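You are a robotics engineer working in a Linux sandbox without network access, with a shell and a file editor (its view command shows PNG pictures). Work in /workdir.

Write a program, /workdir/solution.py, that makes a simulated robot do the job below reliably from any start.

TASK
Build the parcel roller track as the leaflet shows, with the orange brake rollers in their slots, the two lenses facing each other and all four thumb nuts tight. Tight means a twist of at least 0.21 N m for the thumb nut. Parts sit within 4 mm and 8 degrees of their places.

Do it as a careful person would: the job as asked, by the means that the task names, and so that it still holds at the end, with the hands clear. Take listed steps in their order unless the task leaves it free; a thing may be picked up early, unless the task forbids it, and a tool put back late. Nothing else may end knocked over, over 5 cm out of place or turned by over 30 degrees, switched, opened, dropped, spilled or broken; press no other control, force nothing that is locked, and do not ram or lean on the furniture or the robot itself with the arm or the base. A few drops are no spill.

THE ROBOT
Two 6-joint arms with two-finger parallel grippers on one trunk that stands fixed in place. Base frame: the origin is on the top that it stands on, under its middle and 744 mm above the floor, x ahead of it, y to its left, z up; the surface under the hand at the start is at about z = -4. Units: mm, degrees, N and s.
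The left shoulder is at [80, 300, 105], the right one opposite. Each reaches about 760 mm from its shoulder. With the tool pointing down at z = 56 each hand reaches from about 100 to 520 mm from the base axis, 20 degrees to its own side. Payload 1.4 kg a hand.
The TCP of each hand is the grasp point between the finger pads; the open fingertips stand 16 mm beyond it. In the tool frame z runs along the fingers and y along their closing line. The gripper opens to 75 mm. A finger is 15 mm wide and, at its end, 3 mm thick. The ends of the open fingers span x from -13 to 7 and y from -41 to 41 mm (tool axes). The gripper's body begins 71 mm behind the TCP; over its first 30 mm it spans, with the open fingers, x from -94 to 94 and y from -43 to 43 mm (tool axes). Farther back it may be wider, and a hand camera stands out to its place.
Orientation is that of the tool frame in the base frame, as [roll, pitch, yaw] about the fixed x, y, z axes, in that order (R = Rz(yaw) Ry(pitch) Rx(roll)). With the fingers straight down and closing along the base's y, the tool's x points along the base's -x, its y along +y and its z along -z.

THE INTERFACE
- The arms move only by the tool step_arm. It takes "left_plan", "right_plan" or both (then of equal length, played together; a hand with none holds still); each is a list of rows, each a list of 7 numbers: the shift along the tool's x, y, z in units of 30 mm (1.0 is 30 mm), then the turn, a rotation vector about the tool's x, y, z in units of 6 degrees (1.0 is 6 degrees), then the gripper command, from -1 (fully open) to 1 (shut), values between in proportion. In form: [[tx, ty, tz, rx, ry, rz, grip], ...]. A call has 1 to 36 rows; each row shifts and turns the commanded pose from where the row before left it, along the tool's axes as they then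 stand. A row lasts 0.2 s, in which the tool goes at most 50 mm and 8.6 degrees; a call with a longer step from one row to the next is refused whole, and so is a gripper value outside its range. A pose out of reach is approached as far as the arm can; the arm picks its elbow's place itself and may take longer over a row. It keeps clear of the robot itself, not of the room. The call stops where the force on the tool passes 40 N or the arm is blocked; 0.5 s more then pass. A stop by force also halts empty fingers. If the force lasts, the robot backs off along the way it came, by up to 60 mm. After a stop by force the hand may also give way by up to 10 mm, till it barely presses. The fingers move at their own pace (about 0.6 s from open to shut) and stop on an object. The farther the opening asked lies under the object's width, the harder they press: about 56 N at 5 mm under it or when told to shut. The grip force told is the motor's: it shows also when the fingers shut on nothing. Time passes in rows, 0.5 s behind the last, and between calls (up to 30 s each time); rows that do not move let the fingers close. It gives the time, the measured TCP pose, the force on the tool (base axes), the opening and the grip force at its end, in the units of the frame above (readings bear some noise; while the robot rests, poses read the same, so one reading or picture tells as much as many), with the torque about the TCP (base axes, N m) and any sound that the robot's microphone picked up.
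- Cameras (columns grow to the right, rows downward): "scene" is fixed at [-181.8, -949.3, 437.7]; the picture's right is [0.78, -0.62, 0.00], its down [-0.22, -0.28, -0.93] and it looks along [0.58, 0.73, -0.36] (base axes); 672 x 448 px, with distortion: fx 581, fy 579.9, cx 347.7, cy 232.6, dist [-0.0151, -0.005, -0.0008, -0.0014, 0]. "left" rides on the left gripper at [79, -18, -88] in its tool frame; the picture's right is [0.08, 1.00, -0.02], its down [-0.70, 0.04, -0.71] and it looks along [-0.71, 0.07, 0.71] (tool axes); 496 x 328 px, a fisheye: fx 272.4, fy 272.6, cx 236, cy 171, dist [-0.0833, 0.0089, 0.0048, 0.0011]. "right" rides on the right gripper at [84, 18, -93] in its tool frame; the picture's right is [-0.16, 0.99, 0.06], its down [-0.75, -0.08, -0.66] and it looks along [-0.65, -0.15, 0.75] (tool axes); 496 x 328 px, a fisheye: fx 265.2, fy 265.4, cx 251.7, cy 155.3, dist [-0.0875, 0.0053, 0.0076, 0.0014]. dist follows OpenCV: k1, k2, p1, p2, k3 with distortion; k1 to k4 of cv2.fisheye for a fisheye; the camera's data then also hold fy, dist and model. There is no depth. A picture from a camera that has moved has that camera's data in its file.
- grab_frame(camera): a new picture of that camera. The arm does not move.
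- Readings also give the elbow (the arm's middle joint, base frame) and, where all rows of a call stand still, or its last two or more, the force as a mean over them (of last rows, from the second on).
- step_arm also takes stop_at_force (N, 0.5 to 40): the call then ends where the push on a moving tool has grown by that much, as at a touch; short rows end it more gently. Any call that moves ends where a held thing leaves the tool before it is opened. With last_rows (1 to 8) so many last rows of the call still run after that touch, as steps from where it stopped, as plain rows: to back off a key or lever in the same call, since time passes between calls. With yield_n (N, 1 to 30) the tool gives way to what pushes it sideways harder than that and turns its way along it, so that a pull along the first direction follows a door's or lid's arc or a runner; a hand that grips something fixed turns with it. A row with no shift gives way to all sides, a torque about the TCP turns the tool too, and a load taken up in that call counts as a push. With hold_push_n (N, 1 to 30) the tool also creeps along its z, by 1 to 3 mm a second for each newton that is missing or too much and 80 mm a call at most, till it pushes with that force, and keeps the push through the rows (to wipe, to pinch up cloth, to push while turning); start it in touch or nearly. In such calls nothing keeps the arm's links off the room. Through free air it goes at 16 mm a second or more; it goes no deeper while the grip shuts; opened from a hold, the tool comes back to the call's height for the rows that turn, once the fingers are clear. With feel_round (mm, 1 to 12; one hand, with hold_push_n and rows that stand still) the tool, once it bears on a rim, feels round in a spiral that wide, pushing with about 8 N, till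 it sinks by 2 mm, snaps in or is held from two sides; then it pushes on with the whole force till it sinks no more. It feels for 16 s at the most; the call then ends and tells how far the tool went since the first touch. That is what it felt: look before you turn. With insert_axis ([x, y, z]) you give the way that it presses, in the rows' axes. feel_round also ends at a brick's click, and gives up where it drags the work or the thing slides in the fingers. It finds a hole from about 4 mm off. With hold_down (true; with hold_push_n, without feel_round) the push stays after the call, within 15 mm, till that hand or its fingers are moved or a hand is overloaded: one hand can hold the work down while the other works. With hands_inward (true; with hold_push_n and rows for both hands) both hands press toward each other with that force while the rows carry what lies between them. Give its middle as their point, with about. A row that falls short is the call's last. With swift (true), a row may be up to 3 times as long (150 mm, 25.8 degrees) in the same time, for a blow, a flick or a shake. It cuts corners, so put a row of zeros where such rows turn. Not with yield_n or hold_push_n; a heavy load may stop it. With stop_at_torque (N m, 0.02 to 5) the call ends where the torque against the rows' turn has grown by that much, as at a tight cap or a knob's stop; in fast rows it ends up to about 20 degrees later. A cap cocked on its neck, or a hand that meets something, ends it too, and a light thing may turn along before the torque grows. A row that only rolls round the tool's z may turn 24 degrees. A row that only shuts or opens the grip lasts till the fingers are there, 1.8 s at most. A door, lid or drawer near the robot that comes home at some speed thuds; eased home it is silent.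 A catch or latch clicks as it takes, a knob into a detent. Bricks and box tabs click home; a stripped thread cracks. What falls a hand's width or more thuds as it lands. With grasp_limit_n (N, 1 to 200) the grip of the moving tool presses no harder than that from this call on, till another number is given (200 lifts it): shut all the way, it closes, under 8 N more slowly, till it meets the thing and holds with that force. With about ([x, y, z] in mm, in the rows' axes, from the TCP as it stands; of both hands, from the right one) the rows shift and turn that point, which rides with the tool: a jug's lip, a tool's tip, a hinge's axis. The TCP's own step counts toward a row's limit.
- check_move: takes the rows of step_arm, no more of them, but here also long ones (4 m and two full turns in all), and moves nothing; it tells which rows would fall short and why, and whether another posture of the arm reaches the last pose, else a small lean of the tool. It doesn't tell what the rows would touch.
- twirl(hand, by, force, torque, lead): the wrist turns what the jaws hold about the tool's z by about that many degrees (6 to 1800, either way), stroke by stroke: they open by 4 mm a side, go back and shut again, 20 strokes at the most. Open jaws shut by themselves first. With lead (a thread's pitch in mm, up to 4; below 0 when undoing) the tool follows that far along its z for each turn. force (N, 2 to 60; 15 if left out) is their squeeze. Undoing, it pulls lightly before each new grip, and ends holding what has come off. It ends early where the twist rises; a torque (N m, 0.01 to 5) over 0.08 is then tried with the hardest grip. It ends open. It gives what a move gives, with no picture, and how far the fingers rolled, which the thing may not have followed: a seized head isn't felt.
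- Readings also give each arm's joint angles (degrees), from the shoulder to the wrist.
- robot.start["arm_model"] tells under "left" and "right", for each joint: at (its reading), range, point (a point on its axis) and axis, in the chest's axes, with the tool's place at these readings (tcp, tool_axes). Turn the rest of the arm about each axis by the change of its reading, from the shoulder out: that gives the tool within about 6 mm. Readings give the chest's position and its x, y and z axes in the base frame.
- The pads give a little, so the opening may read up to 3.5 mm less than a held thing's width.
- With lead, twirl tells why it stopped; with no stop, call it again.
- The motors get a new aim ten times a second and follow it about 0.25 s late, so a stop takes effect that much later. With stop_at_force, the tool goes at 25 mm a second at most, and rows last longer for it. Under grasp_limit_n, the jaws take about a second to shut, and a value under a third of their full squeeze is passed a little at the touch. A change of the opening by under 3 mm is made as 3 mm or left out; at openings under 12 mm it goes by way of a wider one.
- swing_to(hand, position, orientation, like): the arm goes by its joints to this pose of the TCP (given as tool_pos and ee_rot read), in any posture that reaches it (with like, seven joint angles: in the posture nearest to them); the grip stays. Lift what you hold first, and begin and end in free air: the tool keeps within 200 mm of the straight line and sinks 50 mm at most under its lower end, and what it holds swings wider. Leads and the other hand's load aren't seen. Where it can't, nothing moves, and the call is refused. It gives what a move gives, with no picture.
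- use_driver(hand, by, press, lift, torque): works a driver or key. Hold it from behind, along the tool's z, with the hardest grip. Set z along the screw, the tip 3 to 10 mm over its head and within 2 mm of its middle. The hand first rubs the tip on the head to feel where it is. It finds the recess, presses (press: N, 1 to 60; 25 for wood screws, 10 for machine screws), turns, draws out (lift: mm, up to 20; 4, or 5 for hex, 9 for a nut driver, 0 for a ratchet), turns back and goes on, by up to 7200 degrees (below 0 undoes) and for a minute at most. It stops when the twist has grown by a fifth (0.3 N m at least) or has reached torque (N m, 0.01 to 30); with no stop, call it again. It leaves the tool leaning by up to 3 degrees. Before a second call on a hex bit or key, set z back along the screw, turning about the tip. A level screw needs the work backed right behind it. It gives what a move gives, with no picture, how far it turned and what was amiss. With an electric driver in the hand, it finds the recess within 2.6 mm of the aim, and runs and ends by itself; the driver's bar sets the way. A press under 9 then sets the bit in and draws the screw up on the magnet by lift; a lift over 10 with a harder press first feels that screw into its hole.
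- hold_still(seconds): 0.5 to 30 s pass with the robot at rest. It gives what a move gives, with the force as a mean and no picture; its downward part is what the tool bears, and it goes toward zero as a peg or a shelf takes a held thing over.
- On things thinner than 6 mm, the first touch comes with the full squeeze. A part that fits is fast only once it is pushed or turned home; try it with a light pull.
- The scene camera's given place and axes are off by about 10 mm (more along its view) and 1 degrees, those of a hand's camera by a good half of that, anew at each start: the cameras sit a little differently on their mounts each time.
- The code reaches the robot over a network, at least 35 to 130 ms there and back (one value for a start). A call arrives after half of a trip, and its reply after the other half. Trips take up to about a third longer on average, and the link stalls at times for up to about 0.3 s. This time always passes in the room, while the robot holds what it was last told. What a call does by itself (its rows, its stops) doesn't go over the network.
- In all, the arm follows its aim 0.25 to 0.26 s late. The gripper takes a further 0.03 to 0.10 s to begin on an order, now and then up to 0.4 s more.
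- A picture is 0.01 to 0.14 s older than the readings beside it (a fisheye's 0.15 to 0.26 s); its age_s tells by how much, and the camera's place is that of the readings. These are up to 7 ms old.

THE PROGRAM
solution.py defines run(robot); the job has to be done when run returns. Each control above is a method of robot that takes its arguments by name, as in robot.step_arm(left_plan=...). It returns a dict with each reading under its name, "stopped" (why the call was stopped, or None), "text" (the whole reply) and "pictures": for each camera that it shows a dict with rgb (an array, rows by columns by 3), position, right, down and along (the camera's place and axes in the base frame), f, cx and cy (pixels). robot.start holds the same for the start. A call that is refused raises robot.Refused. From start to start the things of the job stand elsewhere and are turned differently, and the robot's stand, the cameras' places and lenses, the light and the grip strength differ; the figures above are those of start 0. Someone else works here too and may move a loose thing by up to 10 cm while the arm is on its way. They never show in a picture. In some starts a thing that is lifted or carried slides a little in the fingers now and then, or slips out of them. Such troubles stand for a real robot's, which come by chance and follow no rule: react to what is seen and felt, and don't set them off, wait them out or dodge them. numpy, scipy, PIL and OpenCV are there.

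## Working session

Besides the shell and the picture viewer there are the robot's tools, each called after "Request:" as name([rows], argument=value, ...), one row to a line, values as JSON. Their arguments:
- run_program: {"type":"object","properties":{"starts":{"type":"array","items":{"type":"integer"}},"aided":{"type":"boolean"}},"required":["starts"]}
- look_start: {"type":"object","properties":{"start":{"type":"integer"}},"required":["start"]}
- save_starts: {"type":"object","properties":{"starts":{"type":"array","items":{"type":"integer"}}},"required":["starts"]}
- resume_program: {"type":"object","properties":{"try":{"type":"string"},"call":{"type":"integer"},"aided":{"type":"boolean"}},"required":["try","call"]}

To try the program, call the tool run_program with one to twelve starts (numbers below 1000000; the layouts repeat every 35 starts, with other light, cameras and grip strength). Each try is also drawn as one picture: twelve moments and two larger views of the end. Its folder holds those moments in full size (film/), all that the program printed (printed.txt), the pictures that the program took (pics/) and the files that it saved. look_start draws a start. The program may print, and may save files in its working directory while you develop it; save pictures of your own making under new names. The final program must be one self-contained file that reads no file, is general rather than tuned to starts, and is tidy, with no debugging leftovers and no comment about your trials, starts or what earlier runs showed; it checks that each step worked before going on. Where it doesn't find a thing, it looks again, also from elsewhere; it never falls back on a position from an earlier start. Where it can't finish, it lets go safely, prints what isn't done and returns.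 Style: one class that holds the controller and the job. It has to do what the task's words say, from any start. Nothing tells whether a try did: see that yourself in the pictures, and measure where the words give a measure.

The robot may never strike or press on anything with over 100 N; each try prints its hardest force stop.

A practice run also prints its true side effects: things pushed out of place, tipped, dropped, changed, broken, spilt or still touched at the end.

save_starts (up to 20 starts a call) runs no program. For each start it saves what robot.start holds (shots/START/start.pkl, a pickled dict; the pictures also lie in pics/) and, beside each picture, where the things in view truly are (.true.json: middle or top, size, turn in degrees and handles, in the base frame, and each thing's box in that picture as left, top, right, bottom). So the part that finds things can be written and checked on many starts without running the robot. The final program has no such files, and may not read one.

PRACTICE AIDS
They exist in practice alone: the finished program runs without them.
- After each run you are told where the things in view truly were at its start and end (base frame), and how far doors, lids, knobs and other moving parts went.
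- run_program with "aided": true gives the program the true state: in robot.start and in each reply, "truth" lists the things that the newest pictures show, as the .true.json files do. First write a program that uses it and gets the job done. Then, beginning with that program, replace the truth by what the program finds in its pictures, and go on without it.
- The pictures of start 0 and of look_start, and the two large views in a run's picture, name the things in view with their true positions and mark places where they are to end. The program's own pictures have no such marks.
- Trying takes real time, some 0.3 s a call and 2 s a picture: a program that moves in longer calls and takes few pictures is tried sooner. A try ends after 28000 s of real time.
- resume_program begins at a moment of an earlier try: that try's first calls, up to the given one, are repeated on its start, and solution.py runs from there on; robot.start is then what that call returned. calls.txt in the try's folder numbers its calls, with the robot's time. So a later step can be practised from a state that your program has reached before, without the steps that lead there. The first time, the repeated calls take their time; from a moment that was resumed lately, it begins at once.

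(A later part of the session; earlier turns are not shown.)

```bash
cd /workdir; cat src/00_head.py src/05_init.py src/10_model.py
```

```text
"""Builds the parcel roller track with two soft arms and their hand cameras.

The program keeps one Kalman filter over the arms' calibration, the kit's size and every part's pose. Each picture
updates it by fitting the outlines of the parts' models to the edges seen. All moves are aimed in that estimate.
Lengths are in mm and angles in degrees.
"""
from contextlib import contextmanager, suppress
from functools import cache
from itertools import islice, product
from operator import attrgetter

import cv2
import numpy as np
from scipy.optimize import linear_sum_assignment
from scipy.spatial import ConvexHull
from scipy.spatial.transform import Rotation


class Record:
    """Named values."""

    def __init__(self, **values):
        vars(self).update(values)


HANDS = ("left", "right")
OTHER = {"left": "right", "right": "left"}
SIDE = {"left": 1, "right": -1}

# The arm: each joint's offset from the one before and its axis, then the TCP's offset from the last joint.
LINKS = np.array([[0, 0, 0], [20, 0, 105], [0, 0, 264], [-60, 0, 245], [0, 0, 74], [0, 0, 0]], float)
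AXES = np.eye(3)[[2, 1, 1, 1, 0, 2]]
TCP = np.array([44, 0, 166.3])
LIMITS = np.array([[-144, -80, 26, -85, -75, -115], [144, 112, 168, 85.5, 75, 115]])
WEIGHTS = [(1, 13.7, (0, 0, 130)), (2, 9.8, (-50, 0, 120)), (3, 4.9, (0, 0, 55)), (5, 9.8, (10, 0, 55))]
SAG = np.array([0, 0.045, 0.02, 0.42, 0.6, 0.85])  # degrees that a link droops under each N m
PLAY = np.array([0.22, 0.06, 0.04, 0.05, 0.10, 0.10])  # how far a link trails its motor
GIVE = np.degrees(1 / np.array([80, 80, 80, 10, 10, 10]))  # degrees that a motor yields to each N m
FRICTION = np.array([0.44, 0.36, 0.36, 0.76, 0.66, 0.82])  # how far an unloaded motor trails its command
DRAG = np.array([0, 0.12, 0.125, 0.4, 0.6, 0.6])  # how much farther under each N m
JERK = np.array([0.08, 0.18, 0.22, 0.16, 0.10, 0.14])  # by how much a joint that moves misses its aim
SLACK = np.array([0.10, 0.08, 0.08, 0.15, 0.15, 0.20])  # what the calibration leaves unexplained
REST = {hand: np.array([15.0 * SIDE[hand], -33, 76, 78, 0, 0]) for hand in HANDS}
# The left arm's postures for looking over the bench, with the camera on one side of the fingers and then on the other.
SWEEP = np.array([[swing, 0, 85, 77, 36 * way, -96 * way]
                  for way, swings in ((1, (-45, -20, 10, 35, 60)), (-1, (80, 50, 20, -10, -40, -65, -90))) for swing in swings])
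# Where on the base plate the left hand looks to calibrate itself, from how far, how steeply and toward which bearing.
CLOSE_VIEWS = ((0, 330, 55, -45), (-150, 200, 60, -60), (-260, 200, 80, 30), (-200, 170, 35, -20), (-100, 200, 85, 0))
FULL_OPENING = 75.0
PADS = np.array([0, 0, 10.0])  # the middle of what the fingertips touch, in the tool's frame
TILTS = np.r_[-54:-42:3, -42:42:6, 42:55:3]  # of the fingers against a part's upright
# A finger's cross sections: z, its thickness at the front, the x and thickness of its ridge, the x of its back edge.
FINGER = ((16, 2.5, 0, 2.7, -4.5), (0, 7, -5, 7.3, -16), (-20, 13.5, -15, 18, -40), (-40, 21, -27, 35, -71),
          (-56, 26, -35, 44, -90), (-80, 26, -35, 44, -90))
# Boxes round the arm, by the frame that they ride on: -1 is the foot, 0 to 5 the joints, 6 the tool.
HULL = {-1: [((-45, 55), (-42, 42), (0, 140)), ((-38, 38), (-102, 102), (0, 8))],
        1: [((-36, 36), (-42, 42), (-35, 300))],
        2: [((-92, -28), (-36, 36), (-10, 280))],
        3: [((-85, 30), (-32, 32), (0, 108))],
        6: [((-75, -13), (-31, 31), (-170, -100)), ((-94, 6), (-48, 48), (-100, -66))]}
# The zones round its foot that the robot keeps a hand out of, each as the corners of a core and the distance from it.
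GUARD = (((0, -72, 0), (0, 72, 35), 47), ((0, 0, 0), (0, 0, 103), 67))

# The kit at size 1, in the base plate's frame: x along the arrow, z up from the bench. Its loose parts lie within
# the spread of the plate's middle.
KIT = Record(plate=12.0, stud_x=156.0, stud_y=69.0, stud_r=4.0, stud_top=81.0, thread=66.0, post_x=-185.0, post_y=69.0,
             post_w=5.0, post_top=62.0, pocket_x=186.0, pocket_top=32.0, pocket_in_x=5.8, pocket_in_y=51.8,
             pocket_out_x=8.8, pocket_out_y=54.6, tail=-80.2, neck=39.6, tip=80.8, shaft=7.3, barb=21.7,
             pitch=36.0, slot=4.15, slot_floor=21.0, chamfer=2.4, axis=38.0, hole=4.4, barrel=57.3, axle=3.2, lens_z=36.5,
             lens_r=8.3, spread=590.0)
# How each part is held and put in: its width and the height of the grip on it, how far the fingertips reach beyond that,
# the grip's turns about z and shifts along x, the turns about z and about x that leave the part the same, how far it sinks
# onto its seat, and its weight in N.
FITS = {kind: Record(width=width, height=height, depth=depth, sides=sides, shifts=shifts, yaws=yaws, spins=spins, entry=entry,
                     weight=weight)
        for kinds, width, height, depth, sides, shifts, yaws, spins, entry, weight in (
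            (["rail"], 18, 17, 12, [0], (0, -36, 36, -72, 72), (0, 180), [0], 69, 2.7),
            (["bar"], 18, 13, 6, [0], range(-90, 91, 30), (0, 180), [0], 35, 1.3),
            (["fallen rail"], 34, 11, 7, (0, 180), (72, -108), [0], [0], 0, 2.7),
            (["fallen bar"], 20, 11, 7, (0, 180), (80, -110), [0], [0], 0, 1.3),
            (["roller", "brake"], 28, 0, 6, [0], (0, -15, 15), (0, 180), (0, -10, 10, -20, 20), 22, 0.6),
            (["nut"], 27.5, 11, 7, [0], [0], range(0, 360, 15), [0], 14, 0.1),
            (["sensor", "reflector"], 24, 36, 9, (0, 90, 180, 270), [0], [0], [0], 22, 0.3),
            (["stop"], 8, 60, 11, [0], (0, -20, 20), (0, 180), [0], 20, 0.7)) for kind in kinds}
# How each part shows from above: how many there are, the pictures' layer and the contrast that counts as faint in it, the
# heights at which it shows, how high its origin lies, half its length, and the turn after which it looks the same.
SIGNS = {kind: Record(count=count, layer=layer, faint=faint, levels=levels, lift=lift, reach=reach, period=period)
         for kind, count, layer, faint, levels, lift, reach, period in (
             ("base", 1, "yellow", 0.15, [12.05], 0, 82, 360),
             ("rail", 2, "bright", 0.08, [33], 0, 170, 180),
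             ("bar", 2, "green", 0.12, [14], 0, 170, 180),
             ("fallen rail", 0, "bright", 0.08, [17], 0, 170, 180),
             ("fallen bar", 0, "green", 0.12, [14], 0, 170, 180),
             ("roller", 6, "blue", 0.15, [25], 20.3, 60, 180),
             ("brake", 2, "orange", 0.25, [25], 20.3, 60, 180),
             ("sensor", 1, "yellow", 0.2, [8, 44], 0, 17, 90),
             ("reflector", 1, "red", 0.2, [8, 46], 0, 17, 90),
             ("stop", 1, "dark", 0.08, [32, 52, 72], 5.7, 50, 180),
             ("nut", 4, "dark", 0.1, [13], 0, 14, 1))}
# A nut: how high over its seat the thread takes, its pitch, how far the fingers open round it, their squeeze in N while it
# runs down, and the twists in N m that the wrist reads, friction included, when it is snug and when it is tight.
NUT = Record(start=7.0, pitch=1.25, spare=16.0, squeeze=24, snug=0.25, tight=0.5)
RACKS = {"roller": (44, 24, 9), "brake": (44, 24, 9), "stop": (33, 24, 27)}  # half length, half width and height
FALLEN = {"rail": "fallen rail", "bar": "fallen bar"}  # a beam on its side counts as a kind of its own
BEAMS, BLOCKS, UPRIGHTS = (*FALLEN, *FALLEN.values()), ("sensor", "reflector"), ("sensor", "reflector", "stop")
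MEETING = np.array([[190, -130, 140], [420, 130, 300]])  # the space in which one hand passes a part to the other
# The leaflet at width 1: its height, its lean, and the middle and the scale of its view from above.
LEAFLET = Record(height=0.722, lean=30.0, plan=(0, -0.315, 0.116), scale=0.000728)
CREASE = 0.75  # the cosine under which two faces meet in an edge that shows
CELL = 2.5  # of the maps of the bench
MIDDLE, BENCH = ((60, 540), (-400, 440)), ((-150, 850), (-900, 850))
HUES = {"red": (0, 15), "orange": (23, 17), "yellow": (50, 20), "green": (125, 55), "blue": (218, 30)}  # middle and spread
SHADES = {"hole": 0.1, "dark": 0.65, "plate": 0.7, "bench": 1.0, "rail": 1.5, "steel": 1.6, "shank": 0.8, "white": 2.0,
          "red": 0.7, "orange": 0.9, "yellow": 1.3, "green": 0.6, "blue": 0.8, "wood": 0.6, "arm": 0.4}
CLEAREST_FIRST = ["base", "roller", "bar", "brake", "sensor", "reflector", "rail", *FALLEN.values(), "stop", "nut"]
TONES = list(HUES) + [tone for tone in SHADES if tone not in HUES]


def rot(vector):
    return cv2.Rodrigues(np.radians(np.asarray(vector, float)))[0]


def rotvec(matrix):
    return Rotation.from_matrix(matrix).as_rotvec(degrees=True)


def pose(place=(0, 0, 0), turn=None):
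    result = np.eye(4)
    result[:3, 3] = place
    if turn is not None:
        result[:3, :3] = turn
    return result


def nudge(delta):
    return pose(delta[:3], rot(delta[3:6]))


def inverse(frame):
    return pose(-frame[:3, :3].T @ frame[:3, 3], frame[:3, :3].T)


def apply(frame, points):
    shift = frame[:3, 3] if frame.ndim == 2 else frame[:, None, :3, 3]
    return np.asarray(points, float) @ frame[..., :3, :3].swapaxes(-1, -2) + shift


def unit(vectors):
    return vectors / (np.linalg.norm(vectors, axis=-1, keepdims=True) + 1e-12)


def wrap(angle, period=360.0):
    return (angle + period / 2) % period - period / 2


def yaw_of(frame):
    return np.degrees(np.arctan2(frame[1, 0], frame[0, 0]))


def adjoint(frame):
    """Takes a small shift and turn along a frame's own axes to the same motion in the axes that it is given in."""
    turn, (x, y, z) = frame[:3, :3], np.radians(frame[:3, 3])
    result = np.zeros((6, 6))
    result[:3, :3] = result[3:, 3:] = turn
    result[:3, 3:] = np.array([[0, -z, y], [z, 0, -x], [-y, x, 0]]) @ turn
    return result


def box(xs, ys, zs):
    return np.array(list(product(xs, ys, zs)), float)


def can(radius, ends, at=(0, 0, 0), axis=2, sides=20):
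    angles = np.arange(sides) * 2 * np.pi / sides
    radius *= 1 + (np.pi / sides) ** 2 / 4
    points = [(radius * np.cos(angle), radius * np.sin(angle), end) for end in ends for angle in angles]
    return np.roll(points, axis + 1, axis=1) + at


def mesh(solids):
    """Faces and edges of a shape made of convex solids, each given as (tone, corner points)."""
    planes, owners, edges, first = [], [], [], 0
    for number, (_, points) in enumerate(solids):
        hull = ConvexHull(points)
        _, keep, face = np.unique(hull.equations.round(4) + 0.0, axis=0, return_index=True, return_inverse=True)
        face = face.ravel() + len(planes)
        for own, (corners, neighbours) in enumerate(zip(hull.simplices + first, hull.neighbors)):
            edges += [(corners[k - 2], corners[k - 1], face[own], face[other])
                      for k, other in enumerate(neighbours) if face[own] < face[other]]
        planes += list(hull.equations[keep])
        owners += [number] * len(keep)
        first += len(points)
    planes, owners, edges = np.array(planes), np.array(owners), np.array(edges)
    corners = np.vstack([points for _, points in solids])
    return Record(corners=corners, planes=planes, owners=owners, edges=edges,
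                  starts=np.searchsorted(owners, np.arange(len(solids))),
                  tones=np.array([TONES.index(tone) for tone, _ in solids])[owners],
                  sharp=(planes[edges[:, 2], :3] * planes[edges[:, 3], :3]).sum(1) < CREASE,
                  low=corners.min(0), high=corners.max(0))


def lattice(low, high, step):
    return box(*(np.linspace(a, b, int((b - a) / step) + 2) for a, b in zip(low, high)))


def distance_to(shape, points):
    """How far points lie outside a shape at the least; negative inside."""
    flat, least = points.reshape(-1, 3).T, np.inf
    for planes in np.split(shape.planes, shape.starts[1:]):
        least = np.minimum(least, (planes[:, :3] @ flat + planes[:, 3:]).max(0))
    return least.reshape(points.shape[:-1])


def finger_sections(opening):
    """The corners of both fingers' cross sections from tip to root, in the tool's frame."""
    return np.array([[[(x, side * (opening / 2 + y), z) for x, y in ((7.5, 0), (7.5, front), (ridge, thick), (back, 2), (back, 0))]
                      for z, front, ridge, thick, back in FINGER] for side in (-1, 1)])


@cache
def finger_mesh(opening):
    return mesh([("arm", part.reshape(-1, 3)) for finger in finger_sections(opening) for part in (finger[:3], finger[2:])])


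def toppled(kind, size=1.0):
    """The pose of a beam's own frame in the frame that it has when fallen."""
    return pose(size * np.array([0, FITS[FALLEN[kind]].width, FITS[kind].width]) / 2, rot([90, 0, 0]))


def kit_solids(k=KIT):
    """The parts' shapes at size 1. Their origins lie in the middle of the underside, a roller's on its axis."""
    skin = 0.1
    base = [("plate", box((-200, 200), (-90, 90), (0, k.plate))),
            ("yellow", box((k.tail, k.neck), (-k.shaft, k.shaft), (k.plate, k.plate + skin))),
            ("yellow", np.vstack([box([k.neck], (-k.barb, k.barb), (k.plate, k.plate + skin)),
                                  box([k.tip], [0], (k.plate, k.plate + skin))])),
            ("plate", box((k.pocket_x - k.pocket_out_x, k.pocket_x + k.pocket_out_x),
                          (-k.pocket_out_y, k.pocket_out_y), (k.plate, k.pocket_top))),
            ("hole", box((k.pocket_x - k.pocket_in_x, k.pocket_x + k.pocket_in_x),
                         (-k.pocket_in_y, k.pocket_in_y), (k.pocket_top, k.pocket_top + skin)))]
    for x, y in product((-k.stud_x, k.stud_x), (-k.stud_y, k.stud_y)):
        base += [("shank", can(k.stud_r, (k.plate, k.thread), (x, y, 0), sides=12)),
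                 ("steel", np.vstack([can(k.stud_r, (k.thread, k.stud_top - 1.5), (x, y, 0), sides=12),
                                      can(k.stud_r - 1, [k.stud_top], (x, y, 0), sides=12)]))]
    for tone, y in (("red", k.post_y), ("yellow", -k.post_y)):
        wide, narrow = (-k.post_w, k.post_w), (1.2 - k.post_w, k.post_w - 1.2)
        base.append((tone, np.vstack([box(wide, wide, (k.plate, k.post_top - 3)),
                                      box(narrow, narrow, [k.post_top])]) + (k.post_x, y, 0)))
    slots = (np.arange(8) - 3.5) * k.pitch
    rail = [("rail", box((-170, 170), (-9, 9), (0, k.slot_floor)))]
    for span in np.column_stack([[-170, *slots + k.slot], [*slots - k.slot, 170]]):
        crown = span + k.chamfer * np.array([1, -1]) * (np.abs(span) < 170)
        rail.append(("rail", np.vstack([box(span, (-9, 9), (k.slot_floor, 34 - k.chamfer)), box(crown, (-9, 9), [34])])))

    def holes(top):
        return [("hole", can(k.hole, (top, top + skin), (x, 0, 0), sides=12)) for x in (-k.stud_x, k.stud_x)]

    def roller(tone):
        return [(tone, can(14, (-k.barrel, k.barrel), axis=0, sides=28)), ("steel", can(k.axle, (-76, 76), axis=0, sides=12))]

    def block(tone, lens):
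        return [(tone, box((-12, 12), (-12, 12), (0, 50))), (lens, can(k.lens_r, (12, 12.5), (0, 0, k.lens_z), axis=0))]

    beams = {"rail": rail + holes(34), "bar": [("green", box((-170, 170), (-9, 9), (0, 20)))] + holes(20)}
    return {"base": base, **beams,
            **{FALLEN[kind]: [(tone, apply(toppled(kind), points)) for tone, points in solids] for kind, solids in beams.items()},
            "roller": roller("blue"), "brake": roller("orange"),
            "nut": [("dark", can(13.65, (4, 16), sides=24)), ("hole", can(4.15, (16, 16 + skin), sides=12)),
                    ("shank", can(7.5, (0, 4), sides=12))],
            "stop": [("dark", box((-50, 50), (-4, 4), (0, 75)))],
            "sensor": block("yellow", "hole"), "reflector": block("red", "white")}


class Trouble(Exception):
    """A step did not work."""


class Job:
    def __init__(self, robot):
        self.robot, self.random = robot, np.random.default_rng(0)
        self.meshes = {kind: mesh(solids) for kind, solids in kit_solids().items()}
        self.mean, self.cov = np.zeros(0), np.zeros((0, 0))
        self.unknowns([0.05, 5], [1, -5])
        self.base, self.parts, self.furniture, self.arm = None, [], [], {}
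        self.steps, self.snags, self.extent, self.last_seen, self.reply = [], [], None, {}, robot.start
        for hand in HANDS:
            tool = self.tool_reading(robot.start, hand)
            arm = self.arm[hand] = Record(foot=np.array([60.0, 300 * SIDE[hand], 0]), aim=tool, grip=-1.0, held=None,
                                          width=FULL_OPENING, play=np.zeros(6), trim=np.zeros((2, 6)))
            arm.joints = self.joints_for(hand, tool)
            arm.offsets, arm.slack = self.unknowns([0.7, 0.7, 0.7, 2.5, 2, 2.5]), self.unknowns(SLACK)
            arm.bias = self.unknowns(np.zeros(6))
            arm.stand = self.unknowns([12, 4, 3, 0.25, 0.3, 0], [0, 0, 0, 0, -1.1, 0])
            mount = inverse(tool) @ self.camera_pose(robot.start["pictures"][hand])
            arm.camera = self.new_thing("camera", hand, mount, [5, 4, 7, 0.5, 0.6, 0.4])
            arm.fingers = Record(kind="arm", parent=hand)
            arm.hull = {link: Record(kind="arm", parent=hand, mesh=mesh([("arm", box(*span)) for span in spans]))
                        for link, spans in HULL.items()}
            arm.hull[7] = Record(kind="arm", parent=hand, mesh=mesh([("arm", self.camera_points(mount))]))
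            self.read(hand, tool)
            frame, slopes = self.tool_frame(hand)
            self.observe(adjoint(pose(-frame[:3, 3]))[:2] @ slopes, (tool - frame)[:2, 3], [3, 3])

    # ---- Kinematics

    def links(self, hand, joints):
        """The frames of the six joints and of the tool, for one set of joint angles or many."""
        frames = [pose(self.arm[hand].foot)]
        for offset, axis, angle in zip(LINKS, AXES, np.radians(joints).T[..., None, None]):
            cross = np.zeros((4, 4))
            cross[:3, :3] = np.cross(np.eye(3), axis)
            frames.append(frames[-1] @ (pose(offset) + np.sin(angle) * cross + (1 - np.cos(angle)) * (cross @ cross)))
        return frames[1:] + [frames[-1] @ pose(TCP)]

    def joints_for(self, hand, tools):
        """Joint angles for one tool pose or many; NaN where it is out of reach."""
        turn = tools[..., :3, :3]
        wrist = tools[..., :3, 3] - turn @ TCP - self.arm[hand].foot
        swing = np.arctan2(wrist[..., 1], wrist[..., 0])
        cos, sin = np.cos(swing)[..., None], np.sin(swing)[..., None]
        outward, across = cos * turn[..., 0, :] + sin * turn[..., 1, :], cos * turn[..., 1, :] - sin * turn[..., 0, :]
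        pitch = np.arctan2(outward[..., 2], turn[..., 2, 2]) % (2 * np.pi)
        out = np.hypot(wrist[..., 0], wrist[..., 1]) - LINKS[1, 0] - LINKS[4, 2] * np.sin(pitch)
        up = wrist[..., 2] - LINKS[1, 2] - LINKS[4, 2] * np.cos(pitch)
        upper, fore = np.linalg.norm(LINKS[2:4], axis=1)
        cosine = (out ** 2 + up ** 2 - upper ** 2 - fore ** 2) / (2 * upper * fore)
        bend = np.arccos(np.where(np.abs(cosine) < 1, cosine, np.nan))
        shoulder = np.arctan2(out, up) - np.arctan2(fore * np.sin(bend), upper + fore * np.cos(bend))
        elbow = bend - np.arctan2(LINKS[3, 0], LINKS[3, 2])
        return np.degrees(np.stack([swing, shoulder, elbow, pitch - shoulder - elbow,
                                    -np.arcsin(np.clip(across[..., 2], -1, 1)),
                                    np.arctan2(across[..., 0], across[..., 1])], -1))

    def torques(self, hand, joints, weights):
        """What the joints bear in N m under weights, each given as (link, N, place on the link)."""
        frames = np.array(self.links(hand, joints))
        axes, torques = np.einsum("kij,kj->ki", frames[:6, :3, :3], AXES), np.zeros(6)
        for link, weight, place in weights:
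            levers = apply(frames[link], place) - frames[:6, :3, 3]
            torques += weight / 1000 * np.cross(levers, axes)[:, 2] * (np.arange(6) <= link)
        return torques

    def stand(self, hand):
        """Takes the arm from where it is read to stand to where it truly stands."""
        arm = self.arm[hand]
        return pose(arm.foot) @ nudge(self.mean[arm.stand]) @ pose(-arm.foot)

    def posture(self, hand):
        """The true joint angles."""
        arm = self.arm[hand]
        return arm.joints + arm.sag - PLAY * arm.play + self.mean[arm.offsets] + self.mean[arm.slack]

    def posture_for(self, hand, tools):
        """The true joint angles for true tool poses; NaN where the arm can't take them."""
        joints = self.joints_for(hand, inverse(self.stand(hand)) @ tools)
        return np.where(self.leeway(hand, joints)[..., None] >= 0, joints, np.nan)

    def leeway(self, hand, joints):
        """How far true joint angles stay from the nearest limit, from bringing the wrist over the foot and from full stretch.

        A stand that seems shifted outward doesn't add to the arm's reach.
        """
        offsets, shift = self.mean[self.arm[hand].offsets], complex(*self.mean[self.arm[hand].stand][:2])
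        margins = np.minimum(joints - np.maximum(offsets, 0) - LIMITS[0], LIMITS[1] - joints + np.minimum(offsets, 0))
        spans = np.exp(-1j * np.radians(np.cumsum(joints[..., 1:4], -1))) * (LINKS[2:5] @ (1, 0, 1j))  # outward + 1j * upward
        outreach = LINKS[1, 0] + spans.real.sum(-1)
        reserve = np.abs(spans[..., :2]).sum(-1) - np.abs(spans[..., :2].sum(-1))
        reserve -= 1.1 * np.maximum((shift * np.exp(-1j * np.radians(joints[..., 0]))).real, 0)
        return np.min([margins.min(-1), (outreach - 35) / 4, 1.3 * reserve], 0)

    def eased(self, hand, tools):
        """Tool poses, leaned outward about the load or the fingertips as far as the wrist's limit requires."""
        arm, shape, tools = self.arm[hand], tools.shape, tools.reshape(-1, 4, 4).copy()
        point = arm.held.local[:3, 3] if arm.held else np.array([0, 0, FINGER[0][0]])
        pivots, most = apply(tools, [point])[:, 0], LIMITS[1, 3] + min(self.mean[arm.offsets][3], 0) - 1.5
        for _ in range(5):
            joints = np.nan_to_num(self.joints_for(hand, inverse(self.stand(hand)) @ tools))
            swing, lean = np.radians(joints[:, 0]), 0.7 * np.clip(joints[:, [3]] - most, 0, 7)
            turns = Rotation.from_rotvec(lean * np.column_stack([np.sin(swing), -np.cos(swing), 0 * swing]), degrees=True)
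            tools[:, :3, :3] = turns.as_matrix() @ tools[:, :3, :3]
            tools[:, :3, 3] = pivots - tools[:, :3, :3] @ point
        return tools.reshape(shape)

    # ---- The estimate

    def unknowns(self, spreads, values=0.0):
        """Adds unknowns to the filter and returns where they stand in it."""
        first, count = len(self.mean), len(spreads)
        self.mean = np.append(self.mean, np.zeros(count) + values)
        self.cov = np.pad(self.cov, (0, count))
        self.cov[first:, first:] = np.diag(np.square(spreads))
        return slice(first, first + count)

    def loosen(self, where, spreads, keep=1.0):
        """Keeps a share of what is known of some unknowns and adds doubt to them."""
        keep = np.zeros(len(spreads)) + keep
        self.mean[where] *= keep
        self.cov[where] *= keep[:, None]
        self.cov[:, where] *= keep
        self.cov[where, where] += np.diag(np.square(spreads))

    def observe(self, slopes, surplus, noise):
        """Updates the estimate by how far some measurements exceed what it foretold."""
        gain = self.cov @ slopes.T @ np.linalg.inv(slopes @ self.cov @ slopes.T + np.diag(np.square(noise)))
        self.mean, self.cov = self.mean + gain @ surplus, self.cov - gain @ slopes @ self.cov

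    @property
    def size(self):
        return self.mean[0]

    @property
    def bench(self):
        return self.mean[1]

    def tool_frame(self, hand):
        """The tool's true pose and how it moves with each unknown."""
        arm, stand = self.arm[hand], self.stand(hand)
        frames = stand @ np.array(self.links(hand, self.posture(hand)))
        axes = np.einsum("kij,kj->ki", frames[:6, :3, :3], AXES)
        slopes = np.zeros((6, len(self.mean)))
        slopes[:, arm.slack] = slopes[:, arm.offsets] = np.hstack([np.radians(np.cross(frames[:6, :3, 3], axes)), axes]).T
        slopes[:, arm.stand] = adjoint(stand @ pose(arm.foot))
        return frames[-1], slopes

    def frame(self, thing):
        """A thing's true pose and how it moves with each unknown. It rides on the bench, a hand or another part."""
        if thing.parent is None:
            below, slopes = pose((0, 0, self.bench)), np.zeros((6, len(self.mean)))
            slopes[2, 1] = 1
        elif thing.parent in HANDS:
            below, slopes = self.tool_frame(thing.parent)
        else:
            below, slopes = self.frame(thing.parent)
            slopes[:3, 0] += below[:3, :3] @ thing.local[:3, 3]
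            below = below @ pose((self.size - 1) * thing.local[:3, 3])
        delta = self.mean[thing.delta]
        shifted = below @ thing.local @ pose(delta[:3])
        slopes[:, thing.delta] = adjoint(shifted)
        return shifted @ pose(turn=rot(delta[3:])), slopes

    def where(self, thing):
        return self.frame(thing)[0]

    def tool(self, hand):
        return self.tool_frame(hand)[0]

    def new_thing(self, kind, parent, local, spreads):
        return Record(kind=kind, parent=parent, local=local, delta=self.unknowns(spreads), mesh=self.meshes.get(kind),
                      share=None, points=0, sides=np.zeros(4))

    def attach(self, thing, parent, local, spreads):
        thing.parent, thing.local = parent, local
        self.loosen(thing.delta, spreads, keep=0.0)

    def recast(self, beam, kind):
        """Counts an upright beam as a fallen one, or the other way round, just as it lies."""
        change = toppled(kind, self.size) if kind in FALLEN else inverse(toppled(beam.kind, self.size))
        beam.kind, beam.mesh = kind, self.meshes[kind]
        self.attach(beam, beam.parent, beam.local @ nudge(self.mean[beam.delta]) @ change, [3, 3, 3, 1, 1, 1])

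    def allow_slip(self, part, spreads):
        """Adds doubt to a held part's pose: shifts and turns between the pads, in the tool's axes."""
        root = adjoint(inverse(part.local) @ pose(PADS)) * spreads
        self.cov[part.delta, part.delta] += root @ root.T

    def doubt(self, part, amount):
        """Allows for a part having moved by about so many mm."""
        if part.parent in HANDS:
            self.allow_slip(part, np.minimum(amount, [50, 0.5, 50, 0.5, 50, 0.5]) * [1, 0.2, 1.3, 0.6, 2.2, 0.5])
        elif part.parent is None:
            self.loosen(part.delta, self.lying(part.kind, amount))
        else:
            self.loosen(part.delta, amount * np.append(np.full(4, 0.7), np.full(2, min(40 / SIGNS[part.kind].reach, 1))))

    def scale_of(self, thing):
        return self.size if thing.kind in self.meshes else 1.0
```

```bash
cd /workdir; cat src/20_vision.py
```

```text
    # ---- Pictures

    @staticmethod
    def camera_pose(picture):
        axes = np.column_stack([picture["right"], picture["down"], picture["along"]])
        return pose(picture["position"], Rotation.from_matrix(axes).as_matrix())

    @staticmethod
    def lens_of(picture):
        angles = np.linspace(0, np.pi, 1000)
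        powers = np.minimum(angles, 1.4)[:, None] ** np.array([2, 4, 6, 8])
        return Record(angles=angles, radii=angles * (1 + powers @ np.asarray(picture["dist"])[:4]),
                      focal=np.array([picture["f"], picture["fy"]]), centre=np.array([picture["cx"], picture["cy"]]))

    @staticmethod
    def project(lens, points):
        """Pixels of points given in the camera's frame."""
        off_axis = np.hypot(points[..., 0], points[..., 1]) + 1e-9
        radius = np.interp(np.arctan2(off_axis, points[..., 2]), lens.angles, lens.radii)
        return lens.centre + lens.focal * points[..., :2] * (radius / off_axis)[..., None]

    @staticmethod
    def rays(lens, pixels):
        flat = (pixels - lens.centre) / lens.focal
        angle = np.interp(np.linalg.norm(flat, axis=-1), lens.radii, lens.angles)[..., None]
        return np.concatenate([unit(flat) * np.sin(angle), np.cos(angle)], -1)

    @staticmethod
    def sample(shot, layer, pixels):
        return cv2.remap(np.asarray(shot.layers[layer], np.float32), pixels.astype(np.float32), None, cv2.INTER_LINEAR)

    def develop(self, hand, picture):
        """Balances a picture's colours and maps how well each pixel fits each of the kit's colours."""
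        raw = picture["rgb"].astype(np.float32)
        lens = self.lens_of(picture)
        rows, columns = np.indices(raw.shape[:2])
        radius = np.hypot(columns - lens.centre[0], rows - lens.centre[1]).astype(int)
        ring = np.bincount(radius.ravel(), raw.mean(2).ravel()) / np.maximum(np.bincount(radius.ravel()), 1)
        valid = radius < np.flatnonzero(ring > 14).max() - 3
        valid[[0, -1]] = valid[:, [0, -1]] = False
        some = cv2.blur(raw, (3, 3))[valid][::23] + 1
        cast = np.median(some / some.mean(1, keepdims=True), 0)
        rgb = raw * (80 / cast / max(np.median(some.mean(1)), 25)).astype(np.float32)
        soft = cv2.GaussianBlur(rgb, (0, 0), 0.8)
        hue, saturation, value = cv2.split(cv2.cvtColor(soft, cv2.COLOR_RGB2HSV))
        chroma = saturation * value
        purity = chroma / (value + 12)
        vivid, tinted = np.clip((purity - 0.2) / 0.16, 0, 1), np.clip((purity - 0.08) / 0.1, 0, 1)
        light = np.log(soft.mean(2) + 10)
        relief = np.clip(light - cv2.medianBlur((36 * light).astype(np.uint8), 71) / np.float32(36), -0.7, 0.7) * (1 - vivid)
        layers = dict(rgb=rgb, valid=valid, vivid=vivid, light=light, chroma=chroma, bright=relief, dark=-relief)
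        for tone, (middle, width) in HUES.items():
            fit = np.clip(2.5 - 2.5 * np.abs(wrap(hue - middle)) / width, 0, 1)
            layers[tone] = vivid * fit * np.minimum(chroma / 70, 1)
            layers[tone, "tint"] = fit * (0.7 * tinted + 0.3 * vivid)
        return Record(hand=hand, lens=lens, shape=valid.shape, layers=layers, stance=self.stance())

    # ---- Fitting models to pictures

    def scenery(self, resting=None):
        """Everything that is known, each with its pose. One arm may be thought at rest."""
        things = [(part, self.where(part)) for part in self.parts]
        things += [(thing, pose([0, 0, self.bench])) for thing in self.furniture]
        for hand, arm in self.arm.items():
            posture = REST[hand] if hand == resting else self.posture(hand)
            frames = [*self.stand(hand) @ np.array(self.links(hand, posture)), pose(arm.foot)]
            things += [(arm.fingers, frames[6])] + [(body, frames[min(link, 6)]) for link, body in arm.hull.items()]
        return things

    def stage(self, shot):
        """Everything that may show in a picture, each with its pose in the camera's frame.

        A camera sees its own hand's load always the same way, and so always with the same error: the bias.
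        """
        arm = self.arm[shot.hand]
        back = inverse(self.where(arm.camera))
        return [(thing, back @ frame @ nudge(self.mean[arm.bias]) if thing is arm.held else back @ frame)
                for thing, frame in self.scenery() if thing is not arm.hull[7]]

    def cast(self, stage, rays):
        """What each ray from the camera meets first: its distance, the thing, the face and the face's tone and normal."""
        hits = Record(depth=np.full(len(rays), np.inf), thing=np.full(len(rays), -1), face=np.zeros(len(rays), int),
                      tone=np.full(len(rays), TONES.index("bench")), normal=np.zeros((len(rays), 3)))
        for number, (thing, frame) in enumerate(stage):
            shape, scale = thing.mesh, self.scale_of(thing)
            eye, local = -frame[:3, 3] @ frame[:3, :3] / scale, rays @ frame[:3, :3] + 1e-9
            low, high = (shape.low - eye) / local, (shape.high - eye) / local
            near = np.flatnonzero(np.maximum(np.minimum(low, high).max(1), 0) < np.maximum(low, high).min(1))
            if not len(near):
                continue
            rate = local[near] @ shape.planes[:, :3].T + 1e-12
            reach = -(shape.planes[:, :3] @ eye + shape.planes[:, 3]) / rate
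            entries = np.where(rate < 0, reach, -np.inf)
            entry = np.maximum.reduceat(entries, shape.starts, axis=1)
            leave = np.minimum.reduceat(np.where(rate > 0, reach, np.inf), shape.starts, axis=1)
            entry = np.where((entry < leave) & (entry > 0), entry, np.inf)
            depth, solid = entry.min(1), entry.argmin(1)
            first = depth * scale < hits.depth[near]
            face, near = np.where(shape.owners == solid[:, None], entries, -np.inf).argmax(1)[first], near[first]
            hits.depth[near], hits.thing[near], hits.face[near] = depth[first] * scale, number, face
            hits.tone[near], hits.normal[near] = shape.tones[face], shape.planes[face, :3] @ frame[:3, :3].T
        return hits

    def outline(self, shot, thing, stage):
        """Points on the edges of a thing that should show in a picture, with what should lie on either side."""
        number = [other is thing for other, _ in stage].index(True)
        frame, shape, scale, lens = stage[number][1], thing.mesh, self.scale_of(thing), shot.lens
        eye = -frame[:3, 3] @ frame[:3, :3] / scale
        heights = shape.planes[:, :3] @ eye + shape.planes[:, 3]
        facing = heights[shape.edges[:, 2:]] > 0
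        chosen = (facing[:, 0] != facing[:, 1]) | (facing.all(1) & shape.sharp)
        edges, crease = shape.edges[chosen], facing.all(1)[chosen]
        start, end = (apply(frame, shape.corners[edges[:, k]] * scale) for k in (0, 1))
        arcs = 2 * np.arcsin(np.linalg.norm(unit(start) - unit(end), axis=1) / 2) + 1e-9
        total = np.cumsum(arcs) * lens.focal[0]
        marks = np.arange(1, total[-1], np.clip(total[-1] / 350, 2.5, 5))
        which = np.searchsorted(total, marks)
        rest = (total[which] - marks) / lens.focal[0]
        pulls = np.sin([rest, arcs[which] - rest]) / np.linalg.norm([start[which], end[which]], axis=2)
        points = end[which] + (start - end)[which] * (pulls[0] / pulls.sum(0))[:, None]
        pixels = self.project(lens, points)
        shown = np.flatnonzero(self.sample(shot, "valid", pixels[None])[0] > 0.99) if len(pixels) else []
        if len(shown) < 8:
            return None
        which, points, pixels = which[shown], points[shown], pixels[shown]
        along = unit(self.project(lens, points + 0.1 * unit(end - start)[which]) - pixels)
        normals = along[:, ::-1] * (1, -1)
        count, depth = len(points), np.linalg.norm(points, axis=1)
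        hits = self.cast(stage, np.vstack([self.rays(lens, pixels - 1.8 * normals), self.rays(lens, pixels + 1.8 * normals),
                                           unit(points)]))
        depths, tones, faces = (array.reshape(3, count) for array in (hits.depth, hits.tone, hits.face))
        own = hits.thing.reshape(3, count) == number
        own &= shape.owners[np.where(own, faces, 0)] == shape.owners[edges[which, 2]]
        up = self.where(self.arm[shot.hand].camera)[2, :3]
        surface = np.where((hits.thing < 0)[:, None], up, hits.normal).reshape(3, count, 3)
        folded = (tones[0] == tones[1]) & ((surface[0] * surface[1]).sum(1) < CREASE)
        keep = (depths[2] > depth - 0.8) & (own | (depths > 0.95 * depth - 3))[:2].all(0) & own[:2].any(0)
        keep &= np.where(crease[which], folded & own[:2].all(0), (tones[0] != tones[1]) | folded)
        keep &= (tones[:2] != TONES.index("arm")).all(0)
        slants = heights[edges[which, 2:]] * scale / depth[:, None]  # at a grazing angle paint mirrors and loses its colour
        painted = shape.sharp[chosen][which] & (shape.tones[edges[which, 2]] < len(HUES))
        keep &= ~(painted & ((slants > 0.025) & (slants < 0.2)).any(1))
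        if keep.sum() < 8:
            return None
        shade = np.log(np.array([SHADES[tone] for tone in TONES])[tones] * (0.7 + 0.3 * surface @ up))
        flip = ~own[0]
        sign = np.where(flip, -1, 1)
        return Record(frame=frame, points=points[keep], pixels=pixels[keep], normals=(normals * sign[:, None])[keep],
                      inner=np.where(flip, tones[1], tones[0])[keep], outer=np.where(flip, tones[0], tones[1])[keep],
                      contrast=((shade[0] - shade[1]) * sign)[keep], edges=edges[which][keep])

    def edge_scores(self, shot, line, pixels, gap):
        """How much the picture looks like the expected edges (rows) at trial places (columns), from 0 to 1."""
        inside, outside = pixels - gap * line.normals[:, None], pixels + gap * line.normals[:, None]
        step = self.sample(shot, "light", inside) - self.sample(shot, "light", outside)
        trust = np.clip(line.contrast / 0.6, -1, 1)[:, None]
        step = np.maximum(step * np.minimum(1, 1 + trust), -step * np.minimum(1, 1 - trust))
        scores = np.maximum(step ** 2 / (step ** 2 + 0.02), 0.7 * self.sample(shot, "vivid", outside))
        scores *= 1 - self.sample(shot, "vivid", inside)
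        for tone, name in enumerate(HUES):
            rows = np.flatnonzero(line.inner == tone)
            if len(rows):
                within, beyond = (self.sample(shot, (name, "tint"), at[rows]) for at in (inside, outside))
                strong, weak = (self.sample(shot, "chroma", at[rows]) for at in (inside, outside))
                change = step[rows] ** 2 + (0.4 * np.log((strong + 8) / (weak + 8))) ** 2
                fold = within * beyond * change / (change + 0.02)
                beyond *= np.clip(3 * weak / (strong + 1) - 1.3, 0, 1)
                scores[rows] = np.where((line.outer[rows] == tone)[:, None], fold, within * (1 - beyond))
        return scores * (self.sample(shot, "valid", outside) > 0.99)

    def pixel_slopes(self, shot, thing, line):
        """How each outline point moves in the picture with the thing's shift, turn (camera's axes) and size."""
        lever = line.points - line.frame[:3, 3]
        moves = np.concatenate([np.broadcast_to(np.eye(3), (len(lever), 3, 3)),
                                np.radians(np.cross(np.eye(3), line.points[:, None])),
                                lever[:, None] / self.size], 1)
        return (self.project(shot.lens, line.points[:, None] + 1e-3 * moves) - line.pixels[:, None]) / 1e-3

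    def seen_slopes(self, shot, thing):
        """How the thing's shift, turn and size as the camera sees them follow from the unknowns."""
        arm = self.arm[shot.hand]
        (camera, camera_slopes), (frame, slopes) = self.frame(arm.camera), self.frame(thing)
        slopes[:, arm.bias] = adjoint(frame) * (thing is arm.held)
        return np.vstack([adjoint(inverse(camera)) @ (slopes - camera_slopes), np.eye(1, len(self.mean))])

    def search(self, shot, line, slopes, root):
        """The likeliest of many trial poses, in units of the present doubt."""
        rows = np.unique(np.linspace(0, len(slopes) - 1, 130).astype(int))
        few = Record(**{name: getattr(line, name)[rows] for name in ("pixels", "normals", "inner", "outer", "contrast")})
        moves = np.einsum("nkc,kj->njc", slopes[rows], root)
        across = np.einsum("njc,nc->nj", moves, few.normals)
        spreads, ways = np.linalg.eigh(across.T @ across / len(rows))
        spreads = np.sqrt(np.maximum(spreads, 1e-9))
        trials = self.random.normal(size=(int(np.clip(150 * spreads[-1], 200, 1500)), 7)) * np.minimum(spreads, 1.3) @ ways.T
        trials[0] = 0
        for gap in np.clip(spreads[-1] * np.array([0.5, 0.3, 0.15, 0]), 2, 5):
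            scores = self.edge_scores(shot, few, few.pixels[:, None] + trials @ moves, gap).mean(0)
            best = trials[np.argsort(0.004 * (trials ** 2).sum(1) - scores)[:15]]
            jitter = self.random.normal(size=(240, 7)) * np.minimum(0.4 * gap / spreads, 0.4) @ ways.T
            trials = np.vstack([best, np.repeat(best, 16, 0) + jitter])
        return best[0]

    def edges_near(self, shot, line):
        """The picture's edges across each outline point: their offsets in pixels and how well they fit."""
        offsets = np.arange(-6, 6.1, 0.5)
        places = line.pixels[:, None] + offsets[:, None] * line.normals[:, None]
        along = line.normals[:, None, ::-1] * (1, -1)
        profile = sum(self.sample(shot, "rgb", places + shift * along) for shift in (-1, 0, 1)) / 3
        slope = np.linalg.norm(profile[:, 4:] + profile[:, 3:-1] - profile[:, 1:-3] - profile[:, :-4], axis=2)
        before, here, after = slope[:, :-2], slope[:, 1:-1], slope[:, 2:]
        peak = (here > before) & (here >= after)
        found = offsets[3:-3] + 0.25 * peak * (after - before) / np.maximum(2 * here - before - after, 1e-6)
        strongest = cv2.dilate(here, np.ones((1, 11), np.uint8)) + 1e-6
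        return found, self.edge_scores(shot, line, places[:, 3:-3], 2.0) * peak * (here / strongest) ** 2

    def match(self, shot, thing, need=0.3):
        """Fits one thing to a picture and updates the estimate. Returns the share of its outline that was found."""
        before = self.mean.copy()
        line = self.outline(shot, thing, self.stage(shot))
        if line is None:
            return None
        seen = self.seen_slopes(shot, thing)
        values, ways = np.linalg.eigh(seen @ self.cov @ seen.T)
        values = np.sqrt(np.maximum(values, 1e-12))
        root, gain = ways * values, self.cov @ seen.T @ (ways / values)
        slopes = self.pixel_slopes(shot, thing, line)
        guess, moved = np.zeros(10), 0.0
        if np.linalg.norm(np.einsum("nkc,nc->nk", slopes, line.normals) @ root, axis=1).mean() > 1.2:
            guess[:7], moved = self.search(shot, line, slopes, root), np.inf
        for _ in range(3):
            if moved:
                self.mean = before + gain @ guess[:7]
                line = self.outline(shot, thing, self.stage(shot))
                if line is None:
                    self.mean = before
                    return None
                slopes = self.pixel_slopes(shot, thing, line)
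            # The last three columns stand for blur that fattens or shifts the whole outline.
            rim = (line.inner != line.outer) * np.sign(line.contrast)
            design = np.column_stack([np.einsum("nkc,nc->nk", slopes, line.normals) @ root, 0.3 * rim, 0.15 * line.normals])
            found, fits = self.edges_near(shot, line)
            start = design[:, :7] @ guess[:7]
            found = found + start[:, None]
            noise = 0.6 ** 2 * max(1, len(found) / 70)
            for width in (2.5, 1.8, 1.3, 1.0, 0.8, 0.7, 0.7):
                votes = fits * np.exp(-0.5 * ((found - (design @ guess)[:, None]) / width) ** 2)
                support = votes.sum(1)
                weights = support ** 2 / (support ** 2 + 0.1) / noise
                information = design.T @ (design * weights[:, None]) + np.eye(10)
                guess = np.linalg.solve(information, design.T @ (weights * (votes * found).sum(1) / (support + 1e-9)))
            moved = np.abs(design[:, :7] @ guess[:7] - start).mean()
            if moved < 1.0:
                break
        share, thing.points = float(np.minimum(support * 1.5, 1).mean()), len(support)
        self.report(shot, thing, line, share, guess, support)  # DEV
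        if share < need or guess[:7] @ guess[:7] > 45:
            self.mean = before
            return 0.0
        self.mean = before + gain @ guess[:7]
        self.cov = self.cov - gain @ (np.eye(7) - np.linalg.inv(information)[:7, :7]) @ gain.T
        self.cov = (self.cov + self.cov.T) / 2
        if thing.kind in BLOCKS and share > 0.5:
            self.weigh_sides(shot, thing)
        return share

    def weigh_sides(self, shot, block):
        """Gathers evidence on which side of the sensor or the reflector bears the lens: there it lacks the body's colour."""
        stage, frame = self.stage(shot), inverse(self.where(self.arm[shot.hand].camera)) @ self.where(block)
        for side in range(4):
            face = frame @ pose(turn=rot([0, 0, 90 * side]))
            points = apply(face, self.size * box([12], (-2.5, 2.5), (KIT.lens_z - 2, KIT.lens_z + 2, 14, 20)))
            pixels, depths = self.project(shot.lens, points)[None], np.linalg.norm(points, axis=1)
            breadth = -unit(points[0]) @ face[:3, 0] * 2 * KIT.lens_r * shot.lens.focal[0] / depths[0]
            if self.sample(shot, "valid", pixels).min() > 0.99 and (self.cast(stage, unit(points)).depth > depths - 4).all():
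                lens, body = self.sample(shot, "chroma", pixels).reshape(2, 2, 2).mean((0, 2))
                block.sides[side] += np.clip(breadth / 5 - 0.8, 0, 2) * np.clip(2.6 - 4 * lens / (body + 1), -1, 1)

    def snap(self, hand):
        picture = self.robot.grab_frame(camera=hand)["pictures"][hand]
        self.read(hand, self.camera_pose(picture) @ inverse(self.arm[hand].camera.local))
        return self.develop(hand, picture)

    def rematch(self, shot, thing, amounts):
        """Fits a thing as if it had moved by each of some amounts. The farther off, the better it has to fit to be believed."""
        start, trials = (self.mean, self.cov), []
        corners = np.clip(box(*zip(thing.mesh.low, thing.mesh.high)), -50, 50)
        before = apply(self.where(thing), corners)
        for number, amount in enumerate(amounts):
            self.mean, self.cov = (array.copy() for array in start)
            self.doubt(thing, amount)
            share = self.match(shot, thing, need=0.4 if number else 0.3)
            moved = np.linalg.norm(apply(self.where(thing), corners) - before, axis=1).max()
            trials.append(((share or 0) - (number > 0) * min(0.07 + 0.012 * moved, 0.2), share, self.mean, self.cov))
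            if share is None or share > 0.85:
                break
        _, share, self.mean, self.cov = max(trials, key=lambda trial: trial[0])
        return share

    def look(self, hand, focus=None):
        """Takes a picture and fits all that is near to it. The hand's load and a part in focus may have moved a little."""
        shot = self.snap(hand)
        eye = self.where(self.arm[hand].camera)[:3, 3]
        for thing in sorted(self.parts, key=lambda thing: CLEAREST_FIRST.index(thing.kind)):
            if thing.parent == hand or thing is focus:
                thing.share = self.rematch(shot, thing, (0.25 * (thing.parent == hand), 2.5, 6))
            else:
                thing.share = self.match(shot, thing) if np.linalg.norm(self.where(thing)[:3, 3] - eye) < 450 else None
        return shot
```

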